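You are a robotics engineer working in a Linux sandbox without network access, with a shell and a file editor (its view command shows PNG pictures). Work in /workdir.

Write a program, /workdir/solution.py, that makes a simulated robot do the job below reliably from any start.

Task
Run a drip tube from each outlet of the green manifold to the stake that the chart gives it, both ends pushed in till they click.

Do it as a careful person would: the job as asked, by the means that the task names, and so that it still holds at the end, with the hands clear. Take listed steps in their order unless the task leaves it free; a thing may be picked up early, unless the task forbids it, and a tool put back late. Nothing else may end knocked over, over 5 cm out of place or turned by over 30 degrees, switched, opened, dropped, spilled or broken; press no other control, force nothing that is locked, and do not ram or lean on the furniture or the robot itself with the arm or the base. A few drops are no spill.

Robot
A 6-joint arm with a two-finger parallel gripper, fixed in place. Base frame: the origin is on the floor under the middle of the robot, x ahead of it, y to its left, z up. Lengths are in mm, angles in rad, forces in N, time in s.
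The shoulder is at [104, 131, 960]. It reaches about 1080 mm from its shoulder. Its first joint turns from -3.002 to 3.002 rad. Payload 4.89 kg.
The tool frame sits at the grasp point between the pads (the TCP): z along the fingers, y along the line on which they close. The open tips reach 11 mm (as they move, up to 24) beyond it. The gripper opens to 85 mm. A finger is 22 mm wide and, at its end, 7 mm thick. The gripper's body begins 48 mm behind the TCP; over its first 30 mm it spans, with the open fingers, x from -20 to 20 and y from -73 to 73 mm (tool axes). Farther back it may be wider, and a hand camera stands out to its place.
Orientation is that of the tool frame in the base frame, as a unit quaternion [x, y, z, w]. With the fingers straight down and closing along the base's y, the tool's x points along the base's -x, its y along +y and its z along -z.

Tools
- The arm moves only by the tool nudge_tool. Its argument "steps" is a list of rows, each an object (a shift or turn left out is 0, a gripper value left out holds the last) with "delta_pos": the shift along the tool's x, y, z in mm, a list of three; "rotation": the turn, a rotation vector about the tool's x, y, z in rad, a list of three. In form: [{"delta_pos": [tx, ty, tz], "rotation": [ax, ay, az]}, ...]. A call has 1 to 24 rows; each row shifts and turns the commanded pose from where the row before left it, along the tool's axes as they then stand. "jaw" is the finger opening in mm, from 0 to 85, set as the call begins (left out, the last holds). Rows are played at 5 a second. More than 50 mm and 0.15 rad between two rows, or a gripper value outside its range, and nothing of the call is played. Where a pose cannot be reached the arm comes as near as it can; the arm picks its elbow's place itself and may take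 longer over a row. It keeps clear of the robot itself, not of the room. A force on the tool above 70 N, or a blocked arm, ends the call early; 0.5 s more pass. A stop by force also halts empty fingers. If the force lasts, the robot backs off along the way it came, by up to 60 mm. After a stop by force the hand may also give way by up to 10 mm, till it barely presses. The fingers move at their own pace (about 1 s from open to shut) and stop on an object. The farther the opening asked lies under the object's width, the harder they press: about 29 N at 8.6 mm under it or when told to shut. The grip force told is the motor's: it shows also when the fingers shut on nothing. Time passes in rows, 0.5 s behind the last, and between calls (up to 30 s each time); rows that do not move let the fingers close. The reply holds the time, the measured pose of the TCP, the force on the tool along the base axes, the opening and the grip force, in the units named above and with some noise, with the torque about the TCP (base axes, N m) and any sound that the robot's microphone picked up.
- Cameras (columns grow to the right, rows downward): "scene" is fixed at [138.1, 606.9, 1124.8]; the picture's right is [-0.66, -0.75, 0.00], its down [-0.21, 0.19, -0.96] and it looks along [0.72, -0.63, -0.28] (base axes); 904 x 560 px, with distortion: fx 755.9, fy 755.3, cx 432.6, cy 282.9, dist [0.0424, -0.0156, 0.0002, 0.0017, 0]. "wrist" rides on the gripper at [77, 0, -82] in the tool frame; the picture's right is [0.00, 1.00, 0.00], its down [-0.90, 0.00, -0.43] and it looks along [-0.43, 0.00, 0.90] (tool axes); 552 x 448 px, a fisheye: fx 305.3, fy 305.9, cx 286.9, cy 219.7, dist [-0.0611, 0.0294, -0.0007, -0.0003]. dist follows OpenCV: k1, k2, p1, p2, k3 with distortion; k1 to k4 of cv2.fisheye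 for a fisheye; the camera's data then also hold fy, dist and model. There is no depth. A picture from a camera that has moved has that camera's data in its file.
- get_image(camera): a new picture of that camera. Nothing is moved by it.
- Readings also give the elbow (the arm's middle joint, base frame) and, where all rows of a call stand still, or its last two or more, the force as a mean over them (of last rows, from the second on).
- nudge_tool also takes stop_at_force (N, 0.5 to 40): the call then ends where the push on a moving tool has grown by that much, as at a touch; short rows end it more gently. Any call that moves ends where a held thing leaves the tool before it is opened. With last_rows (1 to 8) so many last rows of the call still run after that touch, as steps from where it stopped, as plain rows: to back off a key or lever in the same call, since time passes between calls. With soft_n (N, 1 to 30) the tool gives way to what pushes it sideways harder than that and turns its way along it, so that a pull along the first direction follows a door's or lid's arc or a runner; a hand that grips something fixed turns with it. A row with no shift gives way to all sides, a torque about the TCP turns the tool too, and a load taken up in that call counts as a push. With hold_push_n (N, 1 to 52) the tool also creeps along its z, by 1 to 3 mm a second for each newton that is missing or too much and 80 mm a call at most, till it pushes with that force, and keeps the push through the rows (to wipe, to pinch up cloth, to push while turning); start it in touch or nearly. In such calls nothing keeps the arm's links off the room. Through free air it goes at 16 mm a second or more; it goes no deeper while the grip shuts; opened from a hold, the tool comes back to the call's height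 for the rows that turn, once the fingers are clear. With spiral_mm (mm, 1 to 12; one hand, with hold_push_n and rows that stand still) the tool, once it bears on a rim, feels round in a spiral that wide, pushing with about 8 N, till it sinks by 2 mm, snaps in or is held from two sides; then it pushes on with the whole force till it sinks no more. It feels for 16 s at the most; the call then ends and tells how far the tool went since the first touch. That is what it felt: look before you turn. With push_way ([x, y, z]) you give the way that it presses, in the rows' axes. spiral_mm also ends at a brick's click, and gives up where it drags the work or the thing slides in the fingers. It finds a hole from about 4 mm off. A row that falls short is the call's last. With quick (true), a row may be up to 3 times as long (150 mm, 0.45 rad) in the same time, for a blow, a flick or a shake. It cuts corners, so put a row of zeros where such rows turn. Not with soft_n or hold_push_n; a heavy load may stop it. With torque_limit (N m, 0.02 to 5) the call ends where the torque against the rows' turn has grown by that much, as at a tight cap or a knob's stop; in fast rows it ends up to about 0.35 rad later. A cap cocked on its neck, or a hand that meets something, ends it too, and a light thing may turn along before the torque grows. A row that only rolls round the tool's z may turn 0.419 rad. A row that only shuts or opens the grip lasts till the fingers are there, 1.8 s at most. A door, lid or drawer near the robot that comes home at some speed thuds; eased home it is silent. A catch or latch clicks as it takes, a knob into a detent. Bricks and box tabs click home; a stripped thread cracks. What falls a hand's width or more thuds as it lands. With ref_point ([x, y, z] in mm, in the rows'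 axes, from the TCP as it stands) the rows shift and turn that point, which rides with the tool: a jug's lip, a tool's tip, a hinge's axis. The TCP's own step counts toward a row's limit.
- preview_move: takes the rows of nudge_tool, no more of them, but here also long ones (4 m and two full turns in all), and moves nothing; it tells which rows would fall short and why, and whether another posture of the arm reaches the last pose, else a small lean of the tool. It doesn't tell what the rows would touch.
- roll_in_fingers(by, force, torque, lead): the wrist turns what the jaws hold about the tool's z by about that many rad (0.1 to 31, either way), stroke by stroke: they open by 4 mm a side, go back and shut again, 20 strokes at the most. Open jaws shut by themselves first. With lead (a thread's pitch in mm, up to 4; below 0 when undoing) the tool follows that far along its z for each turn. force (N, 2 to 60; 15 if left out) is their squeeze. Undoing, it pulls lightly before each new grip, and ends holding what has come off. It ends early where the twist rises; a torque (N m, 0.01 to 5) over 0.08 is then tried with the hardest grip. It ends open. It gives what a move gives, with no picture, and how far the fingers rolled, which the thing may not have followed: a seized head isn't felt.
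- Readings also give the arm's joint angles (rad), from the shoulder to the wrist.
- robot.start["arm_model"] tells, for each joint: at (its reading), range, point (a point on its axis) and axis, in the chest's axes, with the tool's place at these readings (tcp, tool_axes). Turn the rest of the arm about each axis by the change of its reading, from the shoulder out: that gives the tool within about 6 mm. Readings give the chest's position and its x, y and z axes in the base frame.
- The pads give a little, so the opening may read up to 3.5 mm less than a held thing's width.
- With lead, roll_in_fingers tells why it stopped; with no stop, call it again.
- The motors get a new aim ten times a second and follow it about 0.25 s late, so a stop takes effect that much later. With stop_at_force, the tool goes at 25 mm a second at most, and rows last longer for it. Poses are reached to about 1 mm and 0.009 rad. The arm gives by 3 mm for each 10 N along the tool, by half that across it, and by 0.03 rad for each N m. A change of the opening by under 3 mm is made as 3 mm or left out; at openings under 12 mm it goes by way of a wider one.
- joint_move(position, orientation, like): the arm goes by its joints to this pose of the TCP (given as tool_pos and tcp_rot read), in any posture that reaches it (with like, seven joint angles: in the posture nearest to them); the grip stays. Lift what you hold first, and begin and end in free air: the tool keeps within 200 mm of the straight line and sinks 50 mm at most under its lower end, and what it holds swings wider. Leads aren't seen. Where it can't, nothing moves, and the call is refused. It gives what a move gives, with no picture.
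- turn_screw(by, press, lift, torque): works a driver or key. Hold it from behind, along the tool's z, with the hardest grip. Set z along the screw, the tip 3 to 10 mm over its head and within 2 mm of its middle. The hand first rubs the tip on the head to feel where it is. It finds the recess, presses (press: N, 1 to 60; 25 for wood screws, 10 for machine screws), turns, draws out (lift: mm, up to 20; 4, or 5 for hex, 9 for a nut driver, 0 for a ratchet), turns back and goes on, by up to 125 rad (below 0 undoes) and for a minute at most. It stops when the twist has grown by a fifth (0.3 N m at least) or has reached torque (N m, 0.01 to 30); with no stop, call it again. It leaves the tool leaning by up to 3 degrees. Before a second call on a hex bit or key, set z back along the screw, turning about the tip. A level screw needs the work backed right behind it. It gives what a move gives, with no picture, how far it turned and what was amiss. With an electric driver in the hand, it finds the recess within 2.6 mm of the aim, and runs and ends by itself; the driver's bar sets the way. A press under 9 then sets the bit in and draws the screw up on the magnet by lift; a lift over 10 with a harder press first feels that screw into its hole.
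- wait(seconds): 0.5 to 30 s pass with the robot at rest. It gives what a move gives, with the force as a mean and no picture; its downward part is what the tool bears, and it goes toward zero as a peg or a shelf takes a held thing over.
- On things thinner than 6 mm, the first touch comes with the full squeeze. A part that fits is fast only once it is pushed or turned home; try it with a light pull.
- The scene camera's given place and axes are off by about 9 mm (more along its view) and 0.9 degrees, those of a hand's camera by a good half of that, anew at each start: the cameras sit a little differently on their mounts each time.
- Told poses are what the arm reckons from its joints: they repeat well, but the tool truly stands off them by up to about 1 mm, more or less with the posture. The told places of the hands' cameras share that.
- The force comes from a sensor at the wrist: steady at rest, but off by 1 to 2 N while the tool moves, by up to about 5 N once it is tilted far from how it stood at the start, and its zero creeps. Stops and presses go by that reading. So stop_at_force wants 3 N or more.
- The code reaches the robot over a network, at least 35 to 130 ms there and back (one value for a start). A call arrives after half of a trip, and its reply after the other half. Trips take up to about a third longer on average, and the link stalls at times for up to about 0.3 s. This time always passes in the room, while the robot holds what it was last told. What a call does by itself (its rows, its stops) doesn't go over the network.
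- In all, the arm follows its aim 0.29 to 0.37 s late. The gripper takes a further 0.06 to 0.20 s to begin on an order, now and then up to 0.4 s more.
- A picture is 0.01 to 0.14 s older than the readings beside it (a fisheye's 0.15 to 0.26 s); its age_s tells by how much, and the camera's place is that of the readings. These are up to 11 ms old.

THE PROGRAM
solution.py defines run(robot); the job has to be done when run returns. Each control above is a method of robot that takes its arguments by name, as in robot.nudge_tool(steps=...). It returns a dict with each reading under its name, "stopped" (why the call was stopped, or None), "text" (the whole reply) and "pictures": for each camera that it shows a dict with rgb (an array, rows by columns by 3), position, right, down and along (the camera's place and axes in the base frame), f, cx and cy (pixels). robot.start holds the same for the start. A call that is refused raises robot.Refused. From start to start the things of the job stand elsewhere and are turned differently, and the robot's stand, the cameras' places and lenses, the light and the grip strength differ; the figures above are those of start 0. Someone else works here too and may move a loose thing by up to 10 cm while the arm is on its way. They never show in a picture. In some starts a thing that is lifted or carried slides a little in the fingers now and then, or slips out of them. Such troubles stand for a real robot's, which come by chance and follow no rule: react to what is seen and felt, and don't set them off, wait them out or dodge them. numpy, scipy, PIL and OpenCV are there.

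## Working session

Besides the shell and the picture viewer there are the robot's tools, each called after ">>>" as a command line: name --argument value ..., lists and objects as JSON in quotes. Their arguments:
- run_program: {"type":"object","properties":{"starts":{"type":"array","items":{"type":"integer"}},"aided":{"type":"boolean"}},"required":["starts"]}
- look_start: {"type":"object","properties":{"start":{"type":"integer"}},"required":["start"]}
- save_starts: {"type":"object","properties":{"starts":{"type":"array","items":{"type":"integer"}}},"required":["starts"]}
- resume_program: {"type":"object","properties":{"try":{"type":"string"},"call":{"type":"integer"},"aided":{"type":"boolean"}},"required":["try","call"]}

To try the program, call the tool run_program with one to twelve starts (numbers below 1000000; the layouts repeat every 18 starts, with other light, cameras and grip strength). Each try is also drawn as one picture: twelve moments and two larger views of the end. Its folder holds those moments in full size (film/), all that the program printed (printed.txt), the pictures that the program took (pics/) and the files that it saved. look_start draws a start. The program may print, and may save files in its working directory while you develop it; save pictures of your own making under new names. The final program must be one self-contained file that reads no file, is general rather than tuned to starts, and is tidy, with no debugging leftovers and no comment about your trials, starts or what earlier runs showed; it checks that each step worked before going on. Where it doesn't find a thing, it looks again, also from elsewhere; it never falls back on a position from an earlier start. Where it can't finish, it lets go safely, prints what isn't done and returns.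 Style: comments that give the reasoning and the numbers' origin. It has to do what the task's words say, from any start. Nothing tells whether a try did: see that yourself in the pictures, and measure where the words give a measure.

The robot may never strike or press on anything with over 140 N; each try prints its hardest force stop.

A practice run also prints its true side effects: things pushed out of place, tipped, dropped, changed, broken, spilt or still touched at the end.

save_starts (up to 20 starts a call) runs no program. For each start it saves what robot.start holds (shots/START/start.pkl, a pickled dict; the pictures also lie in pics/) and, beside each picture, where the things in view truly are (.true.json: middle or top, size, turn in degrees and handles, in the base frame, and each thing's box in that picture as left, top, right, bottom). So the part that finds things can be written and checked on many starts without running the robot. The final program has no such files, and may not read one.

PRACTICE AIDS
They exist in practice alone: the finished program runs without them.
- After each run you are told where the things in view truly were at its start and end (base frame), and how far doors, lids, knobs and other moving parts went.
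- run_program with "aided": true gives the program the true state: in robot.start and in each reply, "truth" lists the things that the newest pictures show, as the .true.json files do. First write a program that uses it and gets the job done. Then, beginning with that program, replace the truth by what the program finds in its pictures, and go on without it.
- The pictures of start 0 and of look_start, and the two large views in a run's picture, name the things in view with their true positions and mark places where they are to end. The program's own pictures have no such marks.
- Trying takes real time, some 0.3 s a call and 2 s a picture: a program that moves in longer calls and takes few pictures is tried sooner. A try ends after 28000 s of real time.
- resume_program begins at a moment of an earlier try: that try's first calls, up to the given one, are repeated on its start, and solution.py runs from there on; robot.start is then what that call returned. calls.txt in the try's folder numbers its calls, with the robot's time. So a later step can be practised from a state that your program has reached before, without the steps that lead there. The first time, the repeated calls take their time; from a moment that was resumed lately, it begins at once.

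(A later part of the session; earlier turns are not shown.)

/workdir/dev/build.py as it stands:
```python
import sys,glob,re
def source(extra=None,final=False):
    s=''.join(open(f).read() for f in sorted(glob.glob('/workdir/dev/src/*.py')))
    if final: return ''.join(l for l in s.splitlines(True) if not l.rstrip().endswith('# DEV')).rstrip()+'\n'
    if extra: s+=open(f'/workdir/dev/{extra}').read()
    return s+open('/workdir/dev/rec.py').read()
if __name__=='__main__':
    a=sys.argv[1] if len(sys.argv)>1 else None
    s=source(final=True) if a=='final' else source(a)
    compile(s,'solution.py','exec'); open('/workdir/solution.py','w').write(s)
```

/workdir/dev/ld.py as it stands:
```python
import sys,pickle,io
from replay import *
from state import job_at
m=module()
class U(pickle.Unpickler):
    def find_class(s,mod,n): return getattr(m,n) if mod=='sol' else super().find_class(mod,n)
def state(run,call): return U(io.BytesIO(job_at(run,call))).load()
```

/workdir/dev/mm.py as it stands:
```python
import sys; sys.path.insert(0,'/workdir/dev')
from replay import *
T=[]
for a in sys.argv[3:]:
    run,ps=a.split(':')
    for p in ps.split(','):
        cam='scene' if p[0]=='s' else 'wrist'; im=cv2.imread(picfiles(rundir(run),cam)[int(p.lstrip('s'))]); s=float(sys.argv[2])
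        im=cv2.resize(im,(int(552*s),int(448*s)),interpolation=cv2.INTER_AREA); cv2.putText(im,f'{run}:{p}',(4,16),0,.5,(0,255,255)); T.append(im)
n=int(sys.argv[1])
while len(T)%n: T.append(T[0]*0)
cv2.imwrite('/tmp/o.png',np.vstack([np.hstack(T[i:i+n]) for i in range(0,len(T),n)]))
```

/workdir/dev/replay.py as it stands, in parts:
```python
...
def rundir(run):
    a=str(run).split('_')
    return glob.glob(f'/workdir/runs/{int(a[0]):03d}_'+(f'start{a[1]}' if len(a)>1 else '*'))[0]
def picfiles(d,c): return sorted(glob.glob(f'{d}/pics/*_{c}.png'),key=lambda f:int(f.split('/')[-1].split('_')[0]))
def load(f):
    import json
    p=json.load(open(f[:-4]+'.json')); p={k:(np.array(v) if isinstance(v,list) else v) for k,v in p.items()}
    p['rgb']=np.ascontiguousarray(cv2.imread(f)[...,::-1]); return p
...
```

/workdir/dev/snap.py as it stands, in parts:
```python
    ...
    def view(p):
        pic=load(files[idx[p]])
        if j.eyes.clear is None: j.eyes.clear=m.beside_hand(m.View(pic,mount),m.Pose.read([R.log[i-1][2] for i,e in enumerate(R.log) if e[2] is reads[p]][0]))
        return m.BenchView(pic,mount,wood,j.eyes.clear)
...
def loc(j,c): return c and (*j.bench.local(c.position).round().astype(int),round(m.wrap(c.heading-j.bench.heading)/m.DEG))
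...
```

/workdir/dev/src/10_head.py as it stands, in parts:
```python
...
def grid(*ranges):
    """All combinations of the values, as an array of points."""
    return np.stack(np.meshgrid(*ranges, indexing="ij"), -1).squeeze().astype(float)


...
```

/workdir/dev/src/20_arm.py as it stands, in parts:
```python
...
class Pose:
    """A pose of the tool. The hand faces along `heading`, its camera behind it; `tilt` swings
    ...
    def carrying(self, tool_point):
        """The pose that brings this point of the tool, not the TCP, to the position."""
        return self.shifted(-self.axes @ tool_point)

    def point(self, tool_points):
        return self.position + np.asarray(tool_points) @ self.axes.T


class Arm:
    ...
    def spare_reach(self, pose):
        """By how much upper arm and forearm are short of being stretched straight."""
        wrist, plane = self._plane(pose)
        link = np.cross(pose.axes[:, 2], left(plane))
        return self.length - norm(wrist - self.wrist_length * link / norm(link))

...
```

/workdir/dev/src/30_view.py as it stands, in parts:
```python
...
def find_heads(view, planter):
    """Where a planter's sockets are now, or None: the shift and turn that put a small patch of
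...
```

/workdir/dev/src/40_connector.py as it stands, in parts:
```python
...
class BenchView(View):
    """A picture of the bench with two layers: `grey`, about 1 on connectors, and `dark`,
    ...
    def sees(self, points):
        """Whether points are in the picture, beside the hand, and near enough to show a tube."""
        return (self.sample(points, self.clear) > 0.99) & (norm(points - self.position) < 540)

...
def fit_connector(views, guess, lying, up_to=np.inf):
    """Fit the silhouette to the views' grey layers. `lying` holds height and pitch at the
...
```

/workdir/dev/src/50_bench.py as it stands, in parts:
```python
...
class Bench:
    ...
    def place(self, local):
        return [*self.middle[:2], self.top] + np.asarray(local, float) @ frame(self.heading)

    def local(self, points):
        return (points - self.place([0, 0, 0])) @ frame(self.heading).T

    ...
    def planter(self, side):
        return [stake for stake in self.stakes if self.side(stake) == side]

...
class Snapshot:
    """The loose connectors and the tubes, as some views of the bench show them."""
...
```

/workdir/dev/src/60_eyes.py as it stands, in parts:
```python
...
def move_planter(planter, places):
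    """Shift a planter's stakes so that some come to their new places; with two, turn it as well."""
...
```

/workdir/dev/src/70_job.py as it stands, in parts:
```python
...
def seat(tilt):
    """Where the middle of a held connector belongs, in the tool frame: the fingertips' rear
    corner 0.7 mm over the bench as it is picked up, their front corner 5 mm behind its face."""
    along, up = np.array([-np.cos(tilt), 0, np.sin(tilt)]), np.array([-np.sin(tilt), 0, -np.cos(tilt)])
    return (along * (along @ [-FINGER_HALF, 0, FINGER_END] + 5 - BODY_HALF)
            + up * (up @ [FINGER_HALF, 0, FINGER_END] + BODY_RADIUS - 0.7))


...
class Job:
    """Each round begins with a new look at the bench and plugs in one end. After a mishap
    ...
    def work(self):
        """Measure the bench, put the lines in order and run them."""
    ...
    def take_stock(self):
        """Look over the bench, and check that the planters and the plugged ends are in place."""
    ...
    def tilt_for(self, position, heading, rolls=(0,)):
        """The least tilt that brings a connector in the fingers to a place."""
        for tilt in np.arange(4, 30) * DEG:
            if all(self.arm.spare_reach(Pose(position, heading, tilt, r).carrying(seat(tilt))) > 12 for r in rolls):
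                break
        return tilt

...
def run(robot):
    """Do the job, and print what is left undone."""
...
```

>>> run_program --starts '[1008,1010,1012,1014,1015,1016,1019,1021]'

```text
start 1008: the program ran to its end; ended at 3225 s after 1360 calls; force stops 0; side effects: none; picture: runs/046_start1008/film.png
truly, at the start (base frame, mm): drip tube middle [714.0, -46.0, 739.0]; tube connector middle [717.0, 185.0, 743.0], turned 20.0 degrees; tube connector middle [707.0, -276.0, 743.0], turned -172.0 degrees; drip tube middle [696.0, 66.0, 739.0]; tube connector middle [708.0, 293.0, 743.0], turned -169.0 degrees; tube connector middle [617.0, -142.0, 743.0], turned -36.0 degrees; drip tube middle [802.0, 2.0, 743.0]; tube connector middle [790.0, 233.0, 743.0], turned -170.0 degrees; tube connector middle [812.0, -226.0, 743.0], turned -13.0 degrees; drip tube middle [882.0, 228.0, 739.0]; tube connector middle [770.0, 412.0, 743.0], turned -138.0 degrees; tube connector middle [878.0, 10.0, 743.0], turned -18.0 degrees; drip tube middle [795.0, 95.0, 739.0]; tube connector middle [768.0, 325.0, 743.0], turned 19.0 degrees; tube connector middle [807.0, -135.0, 743.0], turned 174.0 degrees; drip tube middle [849.0, 76.0, 739.0]
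truly, at the end (base frame, mm): drip tube middle [811.0, 143.0, 774.0]; tube connector middle [903.0, 25.0, 776.0], turned 91.0 degrees; tube connector middle [923.0, 237.0, 838.0], turned 82.0 degrees; drip tube middle [818.0, 246.0, 756.0]; tube connector middle [901.0, 97.0, 776.0], turned 87.0 degrees; tube connector middle [924.0, 411.0, 743.0], turned 123.0 degrees; drip tube middle [790.0, -170.0, 783.0]; tube connector middle [905.0, -47.0, 776.0], turned 89.0 degrees; tube connector middle [881.0, -294.0, 838.0], turned -103.0 degrees; drip tube middle [810.0, 227.0, 774.0]; tube connector middle [899.0, 133.0, 776.0], turned 75.0 degrees; tube connector middle [932.0, 309.0, 838.0], turned 88.0 degrees; drip tube middle [791.0, -119.0, 774.0]; tube connector middle [904.0, -11.0, 776.0], turned -67.0 degrees; tube connector middle [887.0, -223.0, 838.0], turned -99.0 degrees; drip tube middle [803.0, -70.0, 775.0]
Setback on the line from outlet 2: the connector was pushed out of the fingers.
Setback on the line from outlet 2: the connector was pushed out of the fingers.
Setback on the line from outlet 2: the tube's loose end is not in sight.
Setback on the line from outlet 2: the tube's loose end is not in sight.
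Setback on the line from outlet 2: the tube's loose end is not in sight.
Setback on the line from outlet 2: the tube's loose end is not in sight.
Setback on the line from outlet 2: the tube's loose end is not in sight.
Setback on the line from outlet 2: the tube's loose end is not in sight.
Setback on the line from outlet 2: the tube's loose end is not in sight.
Setback on the line from outlet 2: the tube's loose end is not in sight.
Setback on the line from outlet 2: the tube's loose end is not in sight.
Setback on the line from outlet 2: the tube's loose end is not in sight.
Setback on the line from outlet 2: the tube's loose end is not in sight.
Setback on the line from outlet 2: the tube's loose end is not in sight.
Setback on the line from outlet 2: the tube's loose end is not in sight.
Setback on the line from outlet 2: the tube's loose end is not in sight.
Setback on the line from outlet 2: the tube's loose end is not in sight.
Setback on the line from outlet 2: the tube's loose end is not in sight.
Setback on the line from outlet 2: the tube's loose end is not in sight.
Setback on the line from outlet 2: the tube's loose end is not in sight.
Setback on the line from outlet 2: the tube's loose end is not in sight.
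Setback on the line from outlet 2: the tube's loose end is not in sight.
Setback on the line from outlet 2: the tube's loose end is not in sight.
Setback on the line from outlet 2: the tube's loose end is not in sight.
Not done: no tube has clicked into the stake of line 2.

start 1010: the program ran to its end; ended at 2363 s after 878 calls; force stops 0; side effects: none; picture: runs/046_start1010/film.png
truly, at the start (base frame, mm): drip tube middle [643.0, -141.0, 735.0]; tube connector middle [625.0, 87.0, 737.0], turned -172.0 degrees; tube connector middle [675.0, -369.0, 737.0], turned 3.0 degrees; drip tube middle [631.0, -57.0, 734.0]; tube connector middle [574.0, 162.0, 737.0], turned -170.0 degrees; tube connector middle [620.0, -283.0, 737.0], turned 147.0 degrees; drip tube middle [729.0, -147.0, 735.0]; tube connector middle [669.0, 72.0, 737.0], turned -141.0 degrees; tube connector middle [735.0, -375.0, 737.0], turned -6.0 degrees; drip tube middle [715.0, 21.0, 734.0]; tube connector middle [721.0, 252.0, 737.0], turned 40.0 degrees; tube connector middle [710.0, -210.0, 737.0], turned 81.0 degrees; drip tube middle [741.0, -35.0, 736.0]; tube connector middle [768.0, 193.0, 737.0], turned 172.0 degrees; tube connector middle [761.0, -260.0, 737.0], turned 14.0 degrees; drip tube middle [761.0, 50.0, 735.0]
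truly, at the end (base frame, mm): drip tube middle [743.0, 154.0, 781.0]; tube connector middle [846.0, 14.0, 770.0], turned 81.0 degrees; tube connector middle [836.0, 293.0, 832.0], turned 94.0 degrees; drip tube middle [730.0, 141.0, 779.0]; tube connector middle [848.0, 50.0, 770.0], turned 81.0 degrees; tube connector middle [837.0, 221.0, 832.0], turned 97.0 degrees; drip tube middle [721.0, -134.0, 765.0]; tube connector middle [842.0, -22.0, 770.0], turned 81.0 degrees; tube connector middle [799.0, -239.0, 832.0], turned 108.0 degrees; drip tube middle [715.0, -202.0, 775.0]; tube connector middle [838.0, -94.0, 770.0], turned -67.0 degrees; tube connector middle [803.0, -310.0, 832.0], turned -94.0 degrees; drip tube middle [736.0, 54.0, 767.0]; tube connector middle [840.0, -58.0, 770.0], turned -85.0 degrees; tube connector middle [839.0, 149.0, 832.0], turned 102.0 degrees; drip tube middle [718.0, -255.0, 787.0]
Setback on the line from outlet 6: the connector has slid in the fingers.
All lines are run, and every end has clicked.

start 1012: the program ran to its end; ended at 2173 s after 845 calls; force stops 0; side effects: none; picture: runs/046_start1012/film.png
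truly, at the start (base frame, mm): drip tube middle [720.0, -14.0, 738.0]; tube connector middle [688.0, 211.0, 740.0], turned -160.0 degrees; tube connector middle [680.0, -232.0, 740.0], turned -26.0 degrees; drip tube middle [707.0, 91.0, 736.0]; tube connector middle [730.0, 321.0, 740.0], turned 122.0 degrees; tube connector middle [681.0, -138.0, 740.0], turned 154.0 degrees; drip tube middle [779.0, -48.0, 737.0]; tube connector middle [759.0, 181.0, 740.0], turned 9.0 degrees; tube connector middle [783.0, -275.0, 740.0], turned -161.0 degrees; drip tube middle [904.0, 91.0, 736.0]; tube connector middle [907.0, 322.0, 740.0], turned 163.0 degrees; tube connector middle [894.0, -140.0, 740.0], turned -1.0 degrees; drip tube middle [835.0, -32.0, 738.0]; tube connector middle [887.0, 190.0, 740.0], turned -23.0 degrees; tube connector middle [847.0, -256.0, 740.0], turned -167.0 degrees; drip tube middle [836.0, 140.0, 737.0]
truly, at the end (base frame, mm): drip tube middle [830.0, 246.0, 788.0]; tube connector middle [914.0, 95.0, 773.0], turned 76.0 degrees; tube connector middle [937.0, 382.0, 835.0], turned 89.0 degrees; drip tube middle [816.0, 229.0, 776.0]; tube connector middle [914.0, 130.0, 773.0], turned 45.0 degrees; tube connector middle [936.0, 310.0, 835.0], turned 94.0 degrees; drip tube middle [810.0, -50.0, 769.0]; tube connector middle [913.0, 58.0, 773.0], turned -87.0 degrees; tube connector middle [913.0, -153.0, 835.0], turned -95.0 degrees; drip tube middle [821.0, 137.0, 771.0]; tube connector middle [914.0, 22.0, 773.0], turned 66.0 degrees; tube connector middle [933.0, 238.0, 835.0], turned 94.0 degrees; drip tube middle [807.0, -174.0, 786.0]; tube connector middle [913.0, -50.0, 773.0], turned -85.0 degrees; tube connector middle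 [911.0, -297.0, 835.0], turned -94.0 degrees; drip tube middle [805.0, -125.0, 778.0]
Setback on the line from outlet 4: the connector has to be moved into the open first.
Setback on the line from outlet 4: the connector has to be moved into the open first.
All lines are run, and every end has clicked.

start 1014: the program ran to its end; ended at 2342 s after 926 calls; force stops 0; side effects: none; picture: runs/046_start1014/film.png
truly, at the start (base frame, mm): drip tube middle [429.0, -355.0, 746.0]; tube connector middle [372.0, -136.0, 749.0], turned -158.0 degrees; tube connector middle [406.0, -577.0, 749.0], turned -26.0 degrees; drip tube middle [458.0, -358.0, 746.0]; tube connector middle [461.0, -127.0, 749.0], turned 139.0 degrees; tube connector middle [429.0, -586.0, 749.0], turned 48.0 degrees; drip tube middle [527.0, -433.0, 747.0]; tube connector middle [541.0, -206.0, 749.0], turned 7.0 degrees; tube connector middle [513.0, -646.0, 751.0], turned -35.0 degrees; drip tube middle [515.0, -235.0, 747.0]; tube connector middle [566.0, -11.0, 749.0], turned 166.0 degrees; tube connector middle [474.0, -461.0, 749.0], turned -5.0 degrees; drip tube middle [522.0, -343.0, 747.0]; tube connector middle [517.0, -112.0, 749.0], turned 3.0 degrees; tube connector middle [545.0, -572.0, 750.0], turned -120.0 degrees; drip tube middle [579.0, -270.0, 746.0]
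truly, at the end (base frame, mm): drip tube middle [521.0, -154.0, 798.0]; tube connector middle [617.0, -298.0, 783.0], turned 80.0 degrees; tube connector middle [617.0, -10.0, 844.0], turned 95.0 degrees; drip tube middle [508.0, -173.0, 785.0]; tube connector middle [615.0, -262.0, 782.0], turned 77.0 degrees; tube connector middle [618.0, -82.0, 844.0], turned 101.0 degrees; drip tube middle [518.0, -564.0, 796.0]; tube connector middle [622.0, -442.0, 782.0], turned -80.0 degrees; tube connector middle [617.0, -682.0, 844.0], turned -83.0 degrees; drip tube middle [506.0, -454.0, 778.0]; tube connector middle [617.0, -334.0, 782.0], turned -82.0 degrees; tube connector middle [595.0, -540.0, 844.0], turned -90.0 degrees; drip tube middle [507.0, -518.0, 785.0]; tube connector middle [622.0, -406.0, 782.0], turned -81.0 degrees; tube connector middle [606.0, -611.0, 844.0], turned -85.0 degrees; drip tube middle [517.0, -251.0, 783.0]
Setback on the line from outlet 3: the connector has to be moved into the open first.
All lines are run, and every end has clicked.

start 1015: the program ran to its end; ended at 1997 s after 807 calls; force stops 0; side effects: none; picture: runs/046_start1015/film.png
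truly, at the start (base frame, mm): drip tube middle [621.0, 19.0, 737.0]; tube connector middle [642.0, 247.0, 740.0], turned 144.0 degrees; tube connector middle [643.0, -209.0, 740.0], turned -176.0 degrees; drip tube middle [686.0, 196.0, 737.0]; tube connector middle [628.0, 409.0, 740.0], turned -158.0 degrees; tube connector middle [656.0, -27.0, 740.0], turned 158.0 degrees; drip tube middle [754.0, 81.0, 737.0]; tube connector middle [731.0, 311.0, 740.0], turned 95.0 degrees; tube connector middle [777.0, -149.0, 740.0], turned 131.0 degrees; drip tube middle [746.0, 215.0, 739.0]; tube connector middle [654.0, 425.0, 740.0], turned 23.0 degrees; tube connector middle [793.0, -5.0, 740.0], turned -161.0 degrees; drip tube middle [841.0, 0.0, 737.0]; tube connector middle [845.0, 230.0, 740.0], turned 110.0 degrees; tube connector middle [809.0, -228.0, 740.0], turned 5.0 degrees; drip tube middle [829.0, 196.0, 737.0]
truly, at the end (base frame, mm): drip tube middle [765.0, -23.0, 778.0]; tube connector middle [877.0, 83.0, 773.0], turned -54.0 degrees; tube connector middle [869.0, -121.0, 835.0], turned -89.0 degrees; drip tube middle [779.0, 339.0, 789.0]; tube connector middle [873.0, 191.0, 773.0], turned 77.0 degrees; tube connector middle [874.0, 481.0, 835.0], turned 92.0 degrees; drip tube middle [770.0, 232.0, 771.0]; tube connector middle [875.0, 119.0, 773.0], turned 75.0 degrees; tube connector middle [867.0, 337.0, 835.0], turned 97.0 degrees; drip tube middle [764.0, 328.0, 778.0]; tube connector middle [872.0, 227.0, 773.0], turned -77.0 degrees; tube connector middle [871.0, 409.0, 835.0], turned -146.0 degrees; drip tube middle [771.0, -78.0, 788.0]; tube connector middle [878.0, 47.0, 774.0], turned -86.0 degrees; tube connector middle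 [876.0, -192.0, 835.0], turned -87.0 degrees; drip tube middle [765.0, 41.0, 769.0]
Setback on the line from outlet 6: the connector has to be moved into the open first.
Setback on the line from outlet 4: the connector has to be moved into the open first.
All lines are run, and every end has clicked.

start 1016: the program ran to its end; ended at 2167 s after 877 calls; force stops 0; side effects: none; picture: runs/046_start1016/film.png
truly, at the start (base frame, mm): drip tube middle [750.0, -10.0, 745.0]; tube connector middle [759.0, 221.0, 748.0], turned 65.0 degrees; tube connector middle [741.0, -241.0, 748.0], turned 163.0 degrees; drip tube middle [630.0, 265.0, 745.0]; tube connector middle [716.0, 475.0, 748.0], turned 154.0 degrees; tube connector middle [616.0, 42.0, 748.0], turned -176.0 degrees; drip tube middle [678.0, -49.0, 745.0]; tube connector middle [662.0, 181.0, 748.0], turned -179.0 degrees; tube connector middle [687.0, -279.0, 748.0], turned 156.0 degrees; drip tube middle [725.0, 196.0, 745.0]; tube connector middle [736.0, 427.0, 748.0], turned 27.0 degrees; tube connector middle [713.0, -34.0, 748.0], turned 51.0 degrees; drip tube middle [768.0, 46.0, 749.0]; tube connector middle [684.0, 247.0, 749.0], turned -3.0 degrees; tube connector middle [772.0, -181.0, 748.0], turned -166.0 degrees; drip tube middle [774.0, 121.0, 745.0]
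truly, at the end (base frame, mm): drip tube middle [706.0, 190.0, 780.0]; tube connector middle [809.0, 86.0, 782.0], turned 89.0 degrees; tube connector middle [811.0, 299.0, 843.0], turned 104.0 degrees; drip tube middle [699.0, 296.0, 795.0]; tube connector middle [802.0, 157.0, 782.0], turned 72.0 degrees; tube connector middle [789.0, 441.0, 844.0], turned 101.0 degrees; drip tube middle [713.0, -76.0, 786.0]; tube connector middle [812.0, 50.0, 782.0], turned 36.0 degrees; tube connector middle [821.0, -167.0, 844.0], turned -79.0 degrees; drip tube middle [723.0, -127.0, 797.0]; tube connector middle [815.0, 14.0, 782.0], turned -36.0 degrees; tube connector middle [835.0, -238.0, 843.0], turned -83.0 degrees; drip tube middle [706.0, -7.0, 777.0]; tube connector middle [805.0, 121.0, 782.0], turned -79.0 degrees; tube connector middle [806.0, -97.0, 843.0], turned -85.0 degrees; drip tube middle [689.0, 277.0, 784.0]
Setback on the line from outlet 4: the connector has to be moved into the open first.
Setback on the line from outlet 1: the connector has to be moved into the open first.
All lines are run, and every end has clicked.

start 1019: the program ran to its end; ended at 2230 s after 835 calls; force stops 0; side effects: none; picture: runs/046_start1019/film.png
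truly, at the start (base frame, mm): drip tube middle [661.0, 103.0, 736.0]; tube connector middle [633.0, 332.0, 739.0], turned -177.0 degrees; tube connector middle [655.0, -126.0, 739.0], turned 20.0 degrees; drip tube middle [699.0, 98.0, 736.0]; tube connector middle [718.0, 328.0, 739.0], turned 16.0 degrees; tube connector middle [683.0, -132.0, 739.0], turned 130.0 degrees; drip tube middle [728.0, -48.0, 736.0]; tube connector middle [731.0, 181.0, 739.0], turned -10.0 degrees; tube connector middle [760.0, -276.0, 739.0], turned -170.0 degrees; drip tube middle [771.0, 101.0, 738.0]; tube connector middle [824.0, 324.0, 740.0], turned -110.0 degrees; tube connector middle [737.0, -122.0, 739.0], turned 20.0 degrees; drip tube middle [828.0, 38.0, 736.0]; tube connector middle [805.0, 268.0, 739.0], turned 47.0 degrees; tube connector middle [855.0, -191.0, 739.0], turned 122.0 degrees; drip tube middle [832.0, 153.0, 737.0]
truly, at the end (base frame, mm): drip tube middle [773.0, 272.0, 786.0]; tube connector middle [888.0, 139.0, 772.0], turned 34.0 degrees; tube connector middle [850.0, 420.0, 834.0], turned 102.0 degrees; drip tube middle [757.0, 257.0, 782.0]; tube connector middle [886.0, 175.0, 773.0], turned 19.0 degrees; tube connector middle [853.0, 348.0, 834.0], turned 99.0 degrees; drip tube middle [782.0, -85.0, 778.0]; tube connector middle [893.0, 31.0, 773.0], turned -72.0 degrees; tube connector middle [886.0, -179.0, 834.0], turned -87.0 degrees; drip tube middle [789.0, -131.0, 788.0]; tube connector middle [894.0, -5.0, 773.0], turned 78.0 degrees; tube connector middle [895.0, -250.0, 834.0], turned -89.0 degrees; drip tube middle [771.0, 167.0, 769.0]; tube connector middle [891.0, 67.0, 773.0], turned 87.0 degrees; tube connector middle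 [856.0, 276.0, 834.0], turned 98.0 degrees; drip tube middle [782.0, -14.0, 768.0]
Setback on the line from outlet 6: the connector has to be moved into the open first.
All lines are run, and every end has clicked.

start 1021: the program ran to its end; ended at 2489 s after 971 calls; force stops 0; side effects: none; picture: runs/046_start1021/film.png
truly, at the start (base frame, mm): drip tube middle [512.0, 292.0, 739.0]; tube connector middle [317.0, 411.0, 741.0], turned -111.0 degrees; tube connector middle [674.0, 132.0, 741.0], turned 39.0 degrees; drip tube middle [395.0, 492.0, 738.0]; tube connector middle [266.0, 673.0, 741.0], turned 48.0 degrees; tube connector middle [452.0, 277.0, 741.0], turned -161.0 degrees; drip tube middle [634.0, 410.0, 738.0]; tube connector middle [496.0, 595.0, 741.0], turned 84.0 degrees; tube connector middle [771.0, 223.0, 741.0], turned 170.0 degrees; drip tube middle [438.0, 517.0, 738.0]; tube connector middle [292.0, 697.0, 741.0], turned 60.0 degrees; tube connector middle [581.0, 337.0, 741.0], turned 147.0 degrees; drip tube middle [516.0, 449.0, 738.0]; tube connector middle [374.0, 630.0, 741.0], turned -148.0 degrees; tube connector middle [660.0, 271.0, 741.0], turned 10.0 degrees; drip tube middle [515.0, 487.0, 738.0]
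truly, at the end (base frame, mm): drip tube middle [361.0, 624.0, 789.0]; tube connector middle [534.0, 573.0, 774.0], turned -32.0 degrees; tube connector middle [340.0, 791.0, 836.0], turned 122.0 degrees; drip tube middle [351.0, 627.0, 788.0]; tube connector middle [511.0, 600.0, 774.0], turned -47.0 degrees; tube connector middle [378.0, 730.0, 836.0], turned 123.0 degrees; drip tube middle [618.0, 295.0, 786.0]; tube connector middle [628.0, 463.0, 774.0], turned 129.0 degrees; tube connector middle [771.0, 256.0, 836.0], turned -61.0 degrees; drip tube middle [548.0, 388.0, 769.0]; tube connector middle [558.0, 545.0, 774.0], turned -23.0 degrees; tube connector middle [686.0, 373.0, 836.0], turned -66.0 degrees; drip tube middle [587.0, 333.0, 777.0]; tube connector middle [605.0, 491.0, 774.0], turned 127.0 degrees; tube connector middle [729.0, 314.0, 836.0], turned -61.0 degrees; drip tube middle [419.0, 535.0, 770.0]
Setback on the line from outlet 6: the connector has to be moved into the open first.
Setback on the line from outlet 4: the fingers did not get hold of one thing alone.
Setback on the line from outlet 4: the connector has to be moved into the open first.
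All lines are run, and every end has clicked.
```

```bash
cd /workdir/runs/046_start1008; ls; ls pics | wc -l; ls pics | sort -n | tail -3; python3 - <<'E'
import json,glob,numpy as np
F=sorted(glob.glob('pics/*_wrist.json'),key=lambda f:int(f.split('/')[-1].split('_')[0]))
C=[l.split() for l in open('calls.txt')]; G=[c for c in C if c[-1]=='get_image']
print(len(F),len(G))
for i,f in enumerate(F):
    if 135<i<200:
        p=json.load(open(f)); print(i,G[i-1][:2],np.round(p['position']).astype(int),np.round(p['along'],2))
E
```

```text
calls.txt
film
film.png
pics
printed.txt
solution.py
820
1429_wrist.png
1431_wrist.json
1431_wrist.png
409 408
136 ['684', '1749.8'] [ 763 -133 1084] [ 0.27  0.01 -0.96]
137 ['686', '1752.6'] [ 673 -306 1069] [ 0.53  0.02 -0.85]
138 ['688', '1763.1'] [ 796  299 1042] [ 0.77  0.02 -0.63]
139 ['690', '1771.8'] [649 236 993] [-0.1   0.42 -0.9 ]
140 ['692', '1774.5'] [765 266 993] [-0.1   0.42 -0.9 ]
141 ['699', '1786.0'] [720 210 838] [-0.13  0.47 -0.87]
142 ['708', '1834.7'] [785  93 872] [ 0.5   0.02 -0.87]
143 ['729', '1872.4'] [810  93 872] [ 0.49  0.01 -0.87]
144 ['734', '1880.7'] [ 652  374 1071] [ 0.52  0.02 -0.85]
145 ['736', '1883.5'] [ 752  206 1085] [ 0.27  0.01 -0.96]
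146 ['738', '1886.5'] [ 595   31 1043] [ 0.69  0.02 -0.73]
147 ['740', '1889.5'] [ 763 -134 1085] [ 0.27  0.01 -0.96]
148 ['742', '1892.4'] [ 672 -307 1070] [ 0.53  0.02 -0.85]
149 ['744', '1901.6'] [ 798  299 1041] [ 0.77  0.02 -0.63]
150 ['746', '1907.9'] [650 402 994] [ 0.07  0.42 -0.9 ]
151 ['748', '1910.5'] [768 385 994] [ 0.07  0.42 -0.9 ]
152 ['755', '1922.4'] [700 326 810] [ 0.1   0.73 -0.68]
153 ['759', '1931.5'] [772 353 952] [ 0.85 -0.07 -0.52]
154 ['761', '1934.9'] [793 387 905] [ 0.74 -0.06 -0.67]
155 ['790', '2012.3'] [ 652  373 1071] [ 0.52  0.02 -0.85]
156 ['792', '2015.1'] [ 753  207 1086] [ 0.27  0.01 -0.96]
157 ['794', '2018.1'] [ 595   31 1044] [ 0.69  0.03 -0.73]
158 ['796', '2021.1'] [ 765 -133 1085] [ 0.27  0.01 -0.96]
159 ['798', '2024.0'] [ 674 -306 1071] [ 0.52  0.02 -0.85]
160 ['800', '2032.9'] [ 795  300 1042] [ 0.77  0.02 -0.64]
161 ['802', '2038.2'] [759 406 993] [ 0.32  0.29 -0.9 ]
162 ['804', '2040.8'] [809 310 993] [ 0.32  0.29 -0.9 ]
163 ['811', '2052.6'] [800 346 822] [ 0.47  0.44 -0.76]
164 ['815', '2061.7'] [774 354 952] [ 0.85 -0.06 -0.52]
165 ['817', '2065.2'] [792 386 902] [ 0.75 -0.06 -0.66]
166 ['860', '2175.6'] [ 651  373 1071] [ 0.52  0.02 -0.85]
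167 ['862', '2178.5'] [ 753  206 1086] [ 0.27  0.01 -0.96]
168 ['864', '2181.5'] [ 596   31 1044] [ 0.69  0.02 -0.73]
169 ['866', '2184.5'] [ 765 -133 1085] [ 0.27  0.01 -0.96]
170 ['868', '2187.3'] [ 675 -306 1071] [ 0.52  0.02 -0.85]
171 ['870', '2196.9'] [ 795  298 1041] [ 0.77  0.02 -0.63]
172 ['872', '2201.4'] [ 442  365 1072] [ 0.52  0.02 -0.85]
173 ['874', '2204.2'] [ 545  199 1086] [ 0.27  0.01 -0.96]
174 ['876', '2207.2'] [ 387   24 1044] [ 0.69  0.02 -0.73]
175 ['878', '2210.2'] [ 556 -141 1085] [ 0.27  0.01 -0.96]
176 ['880', '2213.1'] [ 466 -314 1072] [ 0.52  0.02 -0.85]
177 ['882', '2223.1'] [ 675 -306 1071] [ 0.52  0.02 -0.85]
178 ['884', '2226.0'] [ 765 -133 1085] [ 0.27  0.01 -0.96]
179 ['886', '2229.0'] [ 596   31 1044] [ 0.69  0.02 -0.73]
180 ['888', '2232.0'] [ 754  207 1086] [ 0.27  0.01 -0.96]
181 ['890', '2234.8'] [ 651  373 1071] [ 0.52  0.02 -0.85]
182 ['892', '2242.1'] [ 799  300 1041] [ 0.77  0.03 -0.64]
183 ['894', '2246.7'] [ 442  366 1072] [ 0.52  0.02 -0.85]
184 ['896', '2249.6'] [ 544  199 1086] [ 0.26  0.01 -0.96]
185 ['898', '2252.6'] [ 387   24 1044] [ 0.69  0.02 -0.73]
186 ['900', '2255.6'] [ 557 -140 1085] [ 0.27  0.01 -0.96]
187 ['902', '2258.4'] [ 466 -313 1072] [ 0.52  0.02 -0.86]
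188 ['904', '2268.6'] [ 675 -306 1071] [ 0.52  0.02 -0.85]
189 ['906', '2271.4'] [ 765 -132 1085] [ 0.27  0.01 -0.96]
190 ['908', '2274.4'] [ 595   31 1043] [ 0.69  0.02 -0.72]
191 ['910', '2277.5'] [ 753  207 1086] [ 0.27  0.01 -0.96]
192 ['912', '2280.3'] [ 652  373 1072] [ 0.52  0.02 -0.85]
193 ['914', '2288.1'] [ 799  300 1041] [ 0.77  0.03 -0.64]
194 ['916', '2292.6'] [ 443  366 1072] [ 0.52  0.02 -0.85]
195 ['918', '2295.4'] [ 545  200 1086] [ 0.26  0.01 -0.96]
196 ['920', '2298.4'] [ 387   25 1044] [ 0.68  0.02 -0.73]
197 ['922', '2301.4'] [ 556 -140 1086] [ 0.27  0.01 -0.96]
198 ['924', '2304.3'] [ 466 -313 1071] [ 0.52  0.02 -0.85]
199 ['926', '2314.7'] [ 675 -306 1071] [ 0.52  0.02 -0.85]
```

View /workdir/runs/046_start1008/film.png

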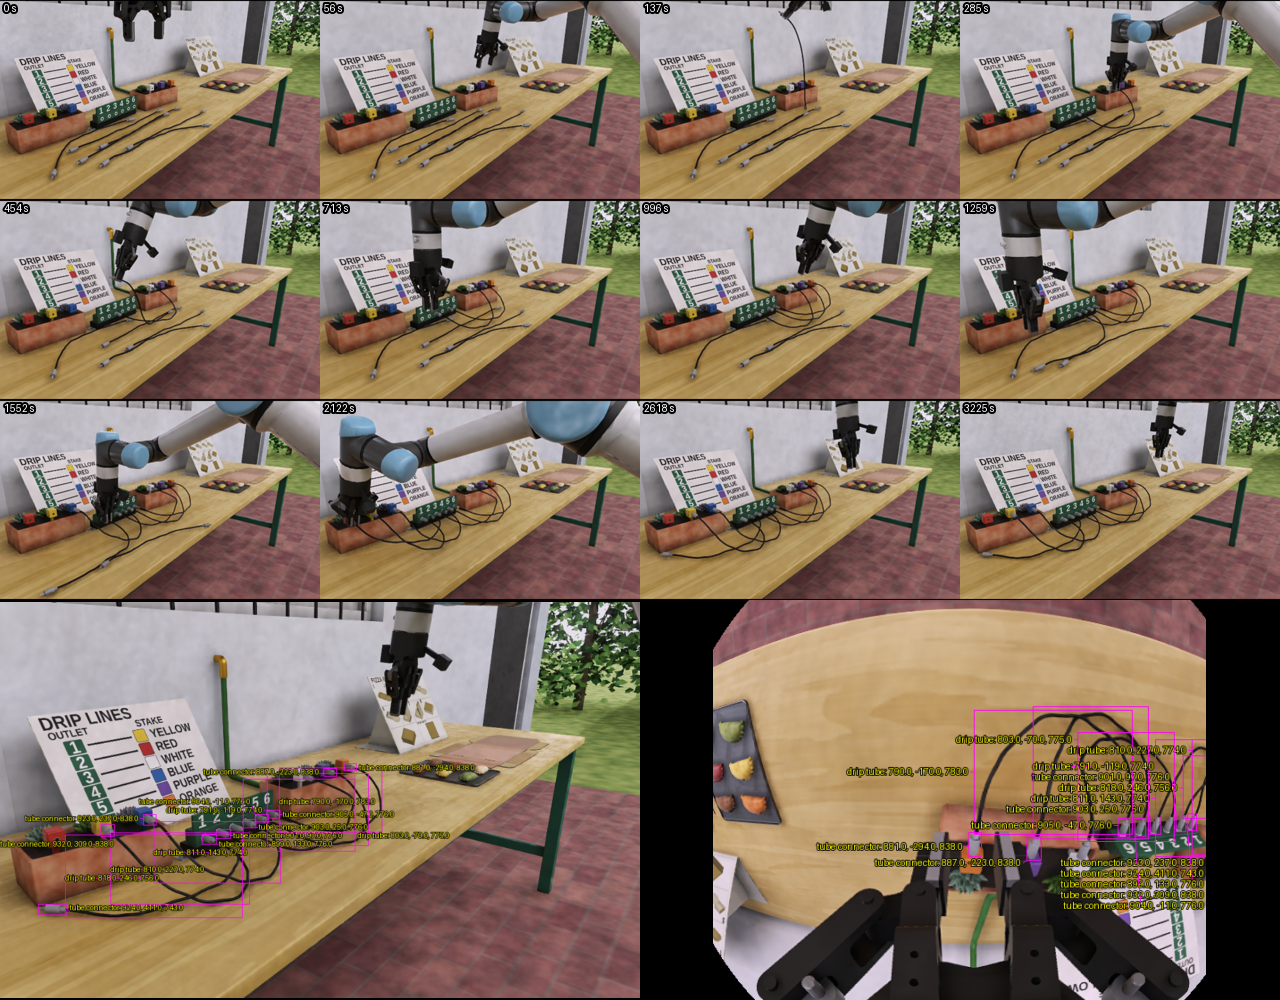

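```bash
cd /workdir/dev; python3 mm.py 3 0.9 46_1008:152,154,163,165,166,167; sed -n '758,792p;815,862p' ../runs/046_start1008/calls.txt | awk '{printf "%s:%s%s ",$1,$2,($4=="get_image"?"*":"")}'
```

```text
758:1931.4 759:1931.5* 760:1934.8 761:1934.9* 762:1937.1 763:1939.2 764:1941.2 765:1943.3 766:1945.5 767:1947.6 768:1949.8 769:1955.3 770:1956.3 771:1961.8 772:1962.8 773:1968.3 774:1969.3 775:1974.8 776:1975.9 777:1981.5 778:1982.4 779:1987.9 780:1988.9 781:1994.5 782:1995.4 783:2001.0 784:2001.9 785:2005.4 786:2007.2 787:2008.3 788:2009.3 789:2012.2 790:2012.3* 791:2015.0 792:2015.1* 815:2061.7* 816:2065.1 817:2065.2* 818:2067.4 819:2069.5 820:2071.4 821:2073.6 822:2075.8 823:2078.1 824:2079.6 825:2081.2 826:2083.1 827:2085.3 828:2087.4 829:2089.0 830:2090.5 831:2092.5 832:2094.6 833:2096.6 834:2098.7 835:2100.9 836:2103.0 837:2108.6 838:2109.9 839:2115.4 840:2116.8 841:2122.3 842:2123.7 843:2129.2 844:2130.6 845:2136.1 846:2137.5 847:2143.0 848:2144.4 849:2149.9 850:2151.3 851:2156.9 852:2158.3 853:2163.8 854:2165.2 855:2168.6 856:2170.3 857:2171.7 858:2172.6 859:2175.6 860:2175.6* 861:2178.4 862:2178.5* 
```

View /tmp/o.png

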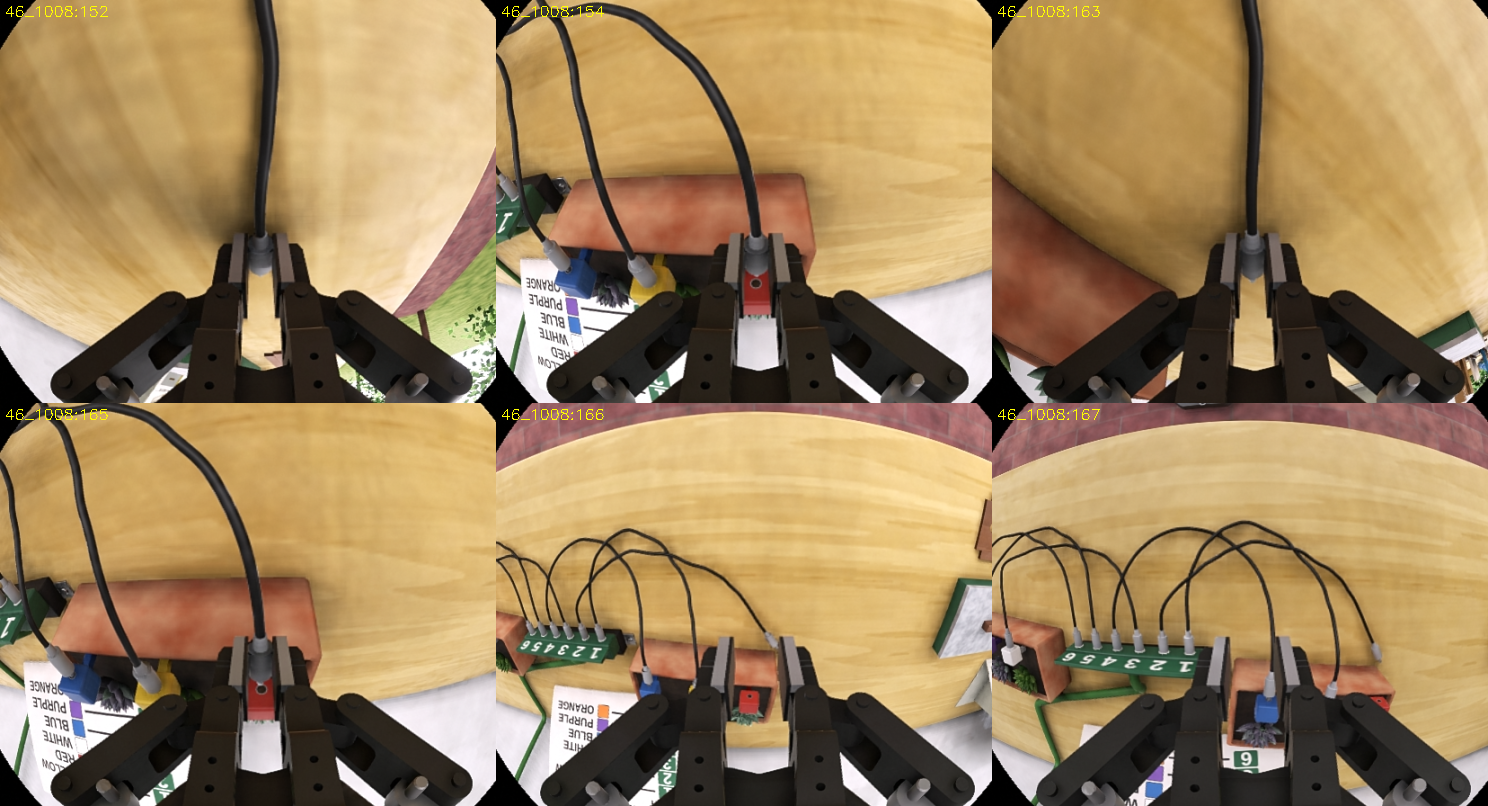

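```bash
cd /workdir/dev; cat state.py; cat exp_sq3.py | cut -c1-200 | head -40; cat t_fake.py | head -40; sed -n '728,735p' ../runs/046_start1008/calls.txt
```

```text
# state.py RUN CALL exp.py : replay RUN's own program up to CALL, embed the job's state, build solution.py with exp.py
import sys,types,pickle,base64,zlib,io,contextlib,os,numpy as np
from replay import *
from build import source
def job_at(run,call):
    cache=f'/tmp/state_{run}_{call}.pkl'
    if os.path.exists(cache): return open(cache,'rb').read()
    m=types.ModuleType('sol'); sys.modules['sol']=m
    exec(compile(open(rundir(run)+'/solution.py').read(),'old','exec'),m.__dict__)
    try:
        with contextlib.redirect_stdout(io.StringIO()): m.run(Replay(run,call))
    except End: pass
    j=m.robot_job[-1]
    d=dict(job={k:v for k,v in j.__dict__.items() if k not in('arm','eyes','snapshot')},aim=j.arm.aim,mount=j.eyes.mount)
    b=pickle.dumps(d); open(cache,'wb').write(b); return b
if __name__=='__main__':
    b=base64.b64encode(zlib.compress(job_at(sys.argv[1],int(sys.argv[2])))).decode()
    pre=f'''
def restore(robot):
    import pickle,base64,zlib,io
    class U(pickle.Unpickler):
        def find_class(s,m,n): return globals()[n] if m=='sol' else super().find_class(m,n)
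    d=U(io.BytesIO(zlib.decompress(base64.b64decode("{b}")))).load()
    job=Job(robot); job.__dict__.update(d['job']); job.arm.aim=d['aim']; job.eyes.mount=d['mount']; job.eyes.bench=job.bench
    robot_job.append(job)
    return job
'''
    open('/workdir/dev/_exp.py','w').write(pre+open(sys.argv[3]).read())
    s=source('_exp.py'); compile(s,'s','exec'); open('/workdir/solution.py','w').write(s); print(len(s))
def run(robot):
    job=restore(robot); arm,eyes=job.arm,job.eyes
    home=arm.aim; h=home.heading-np.pi/2; F=frame(h)
    c=home.point([14.7,SPAN/2,16.3])
    ax=np.array([53,7,12.])@F; ax/=norm(ax)
    def at(tw,gap):
        R=Rotation.from_rotvec(ax*tw*DEG)
        return Pose.read(dict(tool_pos=c+R.apply(home.position-c)+gap*F[1],tcp_rot=(R*Rotation.from_matrix(home.axes)).as_quat()))
    def show(t): print(t,arm.opening,arm.reading['grip_force'],F@arm.force,F@arm.reading['wrist_torque'],arm.heard)
    def force(f):
        o=min(arm.opening,53.2); arm.grip(o-1); arm.grip(o-f/5); show('set')
    arm.move(rest=4); idle=arm.force; gap=0
    while gap>-6:
        gap-=.5; arm.move(at(0,gap),rest=4); f=F@(arm.force-idle); print(gap,F@(arm.pose.position-home.position),f)
        if f[1]>2.5: break
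    eyes.look(); force(26); eyes.look()
    for i,w in enumerate((15,20,20,20,25,25,25,25)):
        if 'snap' in arm.heard or arm.opening<47: break
        for k in (1,-1):
            arm.move(at(w*k/2,gap),at(w*k,gap),turn_step=.06,rest=2); show(w*k)
            arm.move(at(w*k/2,gap),at(0,gap),turn_step=.06,rest=1)
        eyes.look(); force(26)
    eyes.look()
# drive the handling code against a trivial kinematic stand-in, to catch slips of the pen
from snap import *
class Fake:
    def __init__(s,j): s.j=j; s.p=j.arm.aim.position.copy(); s.A=j.arm.aim.axes.copy(); s.o=22; s.w=12.8
    def nudge_tool(s,steps,jaw=None,**k):
        assert 0<len(steps)<=24
        for r in steps:
            assert m.norm(r['delta_pos'])<=50 and m.norm(r.get('rotation',[0]))<=.15,r
            s.p=s.p+s.A@r['delta_pos']; s.A=s.A@m.Rotation.from_rotvec(r.get('rotation',[0,0,0])).as_matrix()
        if jaw is not None: s.o=max(jaw,s.w)
        q=m.Pose.of_axes(s.p,s.A); print('   ',len(steps),s.j.bench.local(q.point([0,0,23.4])).round(),round(m.wrap(q.heading-s.j.bench.heading)/m.DEG),round(q.tilt/m.DEG),round(q.roll/m.DEG),jaw,k.get('stop_at_force'),round(s.j.bench.hand_room(q,s.o)))
        return dict(tool_pos=s.p,tcp_rot=m.Rotation.from_matrix(s.A).as_quat(),opening=s.o,stopped=None,text="",contact_force=[0,0,0])
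for run,call,w in (('33_13',45,12.8),('33_0',492,4.2)):
  for c,p,j in jobs(run,lambda k,c,j:c==call):
    f=j.arm.robot=Fake(j); f.w=w; j.eyes.look=lambda *a,**k:j.snapshot.views[0]
    con,far,r=j.choose_tube(); j.spot=j.open_spot(con.position,j.snapshot.course(con)[-1].position,r); j.draw_out(con,1); j.let_go()
    if run=='33_13': f.w=0; j.rake(far); j.let_go()
728 1872.3 s nudge_tool
729 1872.4 s get_image
730 1874.6 s nudge_tool
731 1875.9 s nudge_tool
732 1877.3 s nudge_tool
733 1880.6 s nudge_tool
734 1880.7 s get_image
735 1883.4 s nudge_tool
```

>>> save_starts --starts '[1008]'

```text
shots/1008: start.pkl, pics/000_scene.true.json, pics/000_wrist.true.json
```

```bash
cd /workdir/dev; cat > fin.py <<'E'
# state of a try that ran without the recorder, from its pictures
from ld import *
import glob,pickle
def resurvey(run):
    d=rundir(run); files=picfiles(d,'wrist'); st=pickle.load(open(f"/workdir/shots/{run.split('_')[1]}/start.pkl",'rb'))
    class F:
        start=st; n=0
        def nudge_tool(s,steps,jaw=None,**k):
            for r in steps: s.p=s.p+s.A@r['delta_pos']; s.A=s.A@m.Rotation.from_rotvec(r.get('rotation',[0,0,0])).as_matrix()
            return dict(tool_pos=s.p,tcp_rot=m.Rotation.from_matrix(s.A).as_quat(),opening=22,stopped=None,text="",contact_force=[0,0,0])
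        def get_image(s,camera): s.n+=1; return dict(pictures=dict(wrist=load(files[s.n])))
    f=F(); j=m.Job(f); f.p=j.arm.aim.position; f.A=j.arm.aim.axes; j.do_rounds=lambda:None; j.work(); j.take_stock(); j.fake=f
    wood=j.bench.place(m.grid(range(-290,-40,10),range(-550,550,10),0))
    j.view=lambda p:m.BenchView(load(files[p]),j.eyes.mount,wood,j.eyes.clear)
    return j
E
cat > t_1008.py <<'E'
from fin import *
from snap import loc
j=resurvey('46_1008'); b=j.bench
for ln in j.lines:
    for p in ln: p.plugged=p.clicked=True
o,s=j.lines[-1]; s.plugged=s.clicked=False
pl=b.planter(1); m.move_planter(pl,m.find_heads(j.view(149),pl)); print([b.local(x.position).round() for x in b.stakes],b.edge)
print('tilts',[round(j.tilt_for(x.point(-5),x.heading,(-12*m.DEG,12*m.DEG))/m.DEG) for x in b.stakes], 'shoulder',j.arm.shoulder,j.arm.hand_length,j.arm.length)
for t in range(4,26,3): print(t,[round(j.arm.spare_reach(m.Pose(s.point(-11),s.heading,t*m.DEG,r*m.DEG).carrying(m.seat(t*m.DEG)))) for r in range(-20,50,10)])
for p,q in ((144,150),(155,161)):
    c=m.Snapshot(b,[j.view(k) for k in range(p,p+5)]).loose[0]; f=m.fit_connector([j.view(q),j.view(q+1)],c,False); print(loc(j,c),b.local(f.position),f.pitch/m.DEG,f.match)
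print([loc(j,c) for c in m.Snapshot(b,[j.view(k) for k in range(166,171)]).loose],[loc(j,c) for c in m.Snapshot(b,[j.view(k) for k in range(166,172)]).loose])
P=np.array([[924,411,743.]]); print(b.local(P),[j.view(k).sees(P)[0] for k in range(166,177)])
E
python3 t_1008.py | cut -c1-200
```

```text
adjust [-0.69 -1.88 -8.18] [ 0.    0.15 -0.09] [6, 2, 6, 6, 6, 3, 6] 0.55 0.11
adjust [-0.69 -1.88 -8.17] [ 0.    0.15 -0.09] [6, 2, 6, 6, 6, 3, 6] 0.54 0.11
chart [0.04 0.09 0.07 0.04 0.11 0.04] [263, 334, -194, 191, -266, -337]
adjust [-0.71 -1.78 -8.09] [0.02 0.15 0.25] [7, 3, 6, 8, 8, 4, 7, 3, 5, 3, 3, 3, 3, 5, 2] 0.54 0.11
map  [(-35, -30, 6, -114, 0.96), (-128, 371, 6, 136, 0.96), (-61, -194, 6, -88, 0.96), (-60, 264, 6, 87, 0.96), (-117, 191, 6, 82, 0.95), (-134, 284, 6, 93, 0.95), (-109, -264, 6, -104, 0.95), (-195, 
heads 0.47
planter [5. -1.2j 3.7-1.1j 6.2-1.3j] 1.0
[array([ 39., 261., 102.]), array([ 47., 333., 102.]), array([ -16., -194.,  102.]), array([ 31., 190., 102.]), array([ -25., -266.,  101.]), array([ -33., -337.,  102.])] -309
tilts [13, 23, 4, 6, 4, 4] shoulder [ 60.    0.2 959.9] 242.05420000000004 817.0648332671549
4 [-72, -50, -27, -6, 13, 31, 45]
7 [-59, -37, -15, 6, 25, 43, 57]
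10 [-47, -25, -3, 18, 37, 54, 67]
13 [-35, -13, 9, 29, 48, 65, 78]
16 [-23, -1, 20, 40, 59, 75, 87]
19 [-11, 10, 31, 51, 69, 85, 96]
22 [0, 21, 41, 61, 79, 93, 104]
25 [11, 31, 51, 70, 87, 101, 111]
(-184, 403, 6, 80) [-183.47  402.21    6.89] -1.217354178390905 0.9575776117640356
(-23, 377, 6, 41) [-22.46 376.65   6.75] -7.922563961667678 0.9647202662100134
[(30, 373, -4, 32)] [(25, 367, 6, 32)]
[[ 25.28 367.56   6.85]] [False, True, False, False, False, True, False, False, False, False, False]
```

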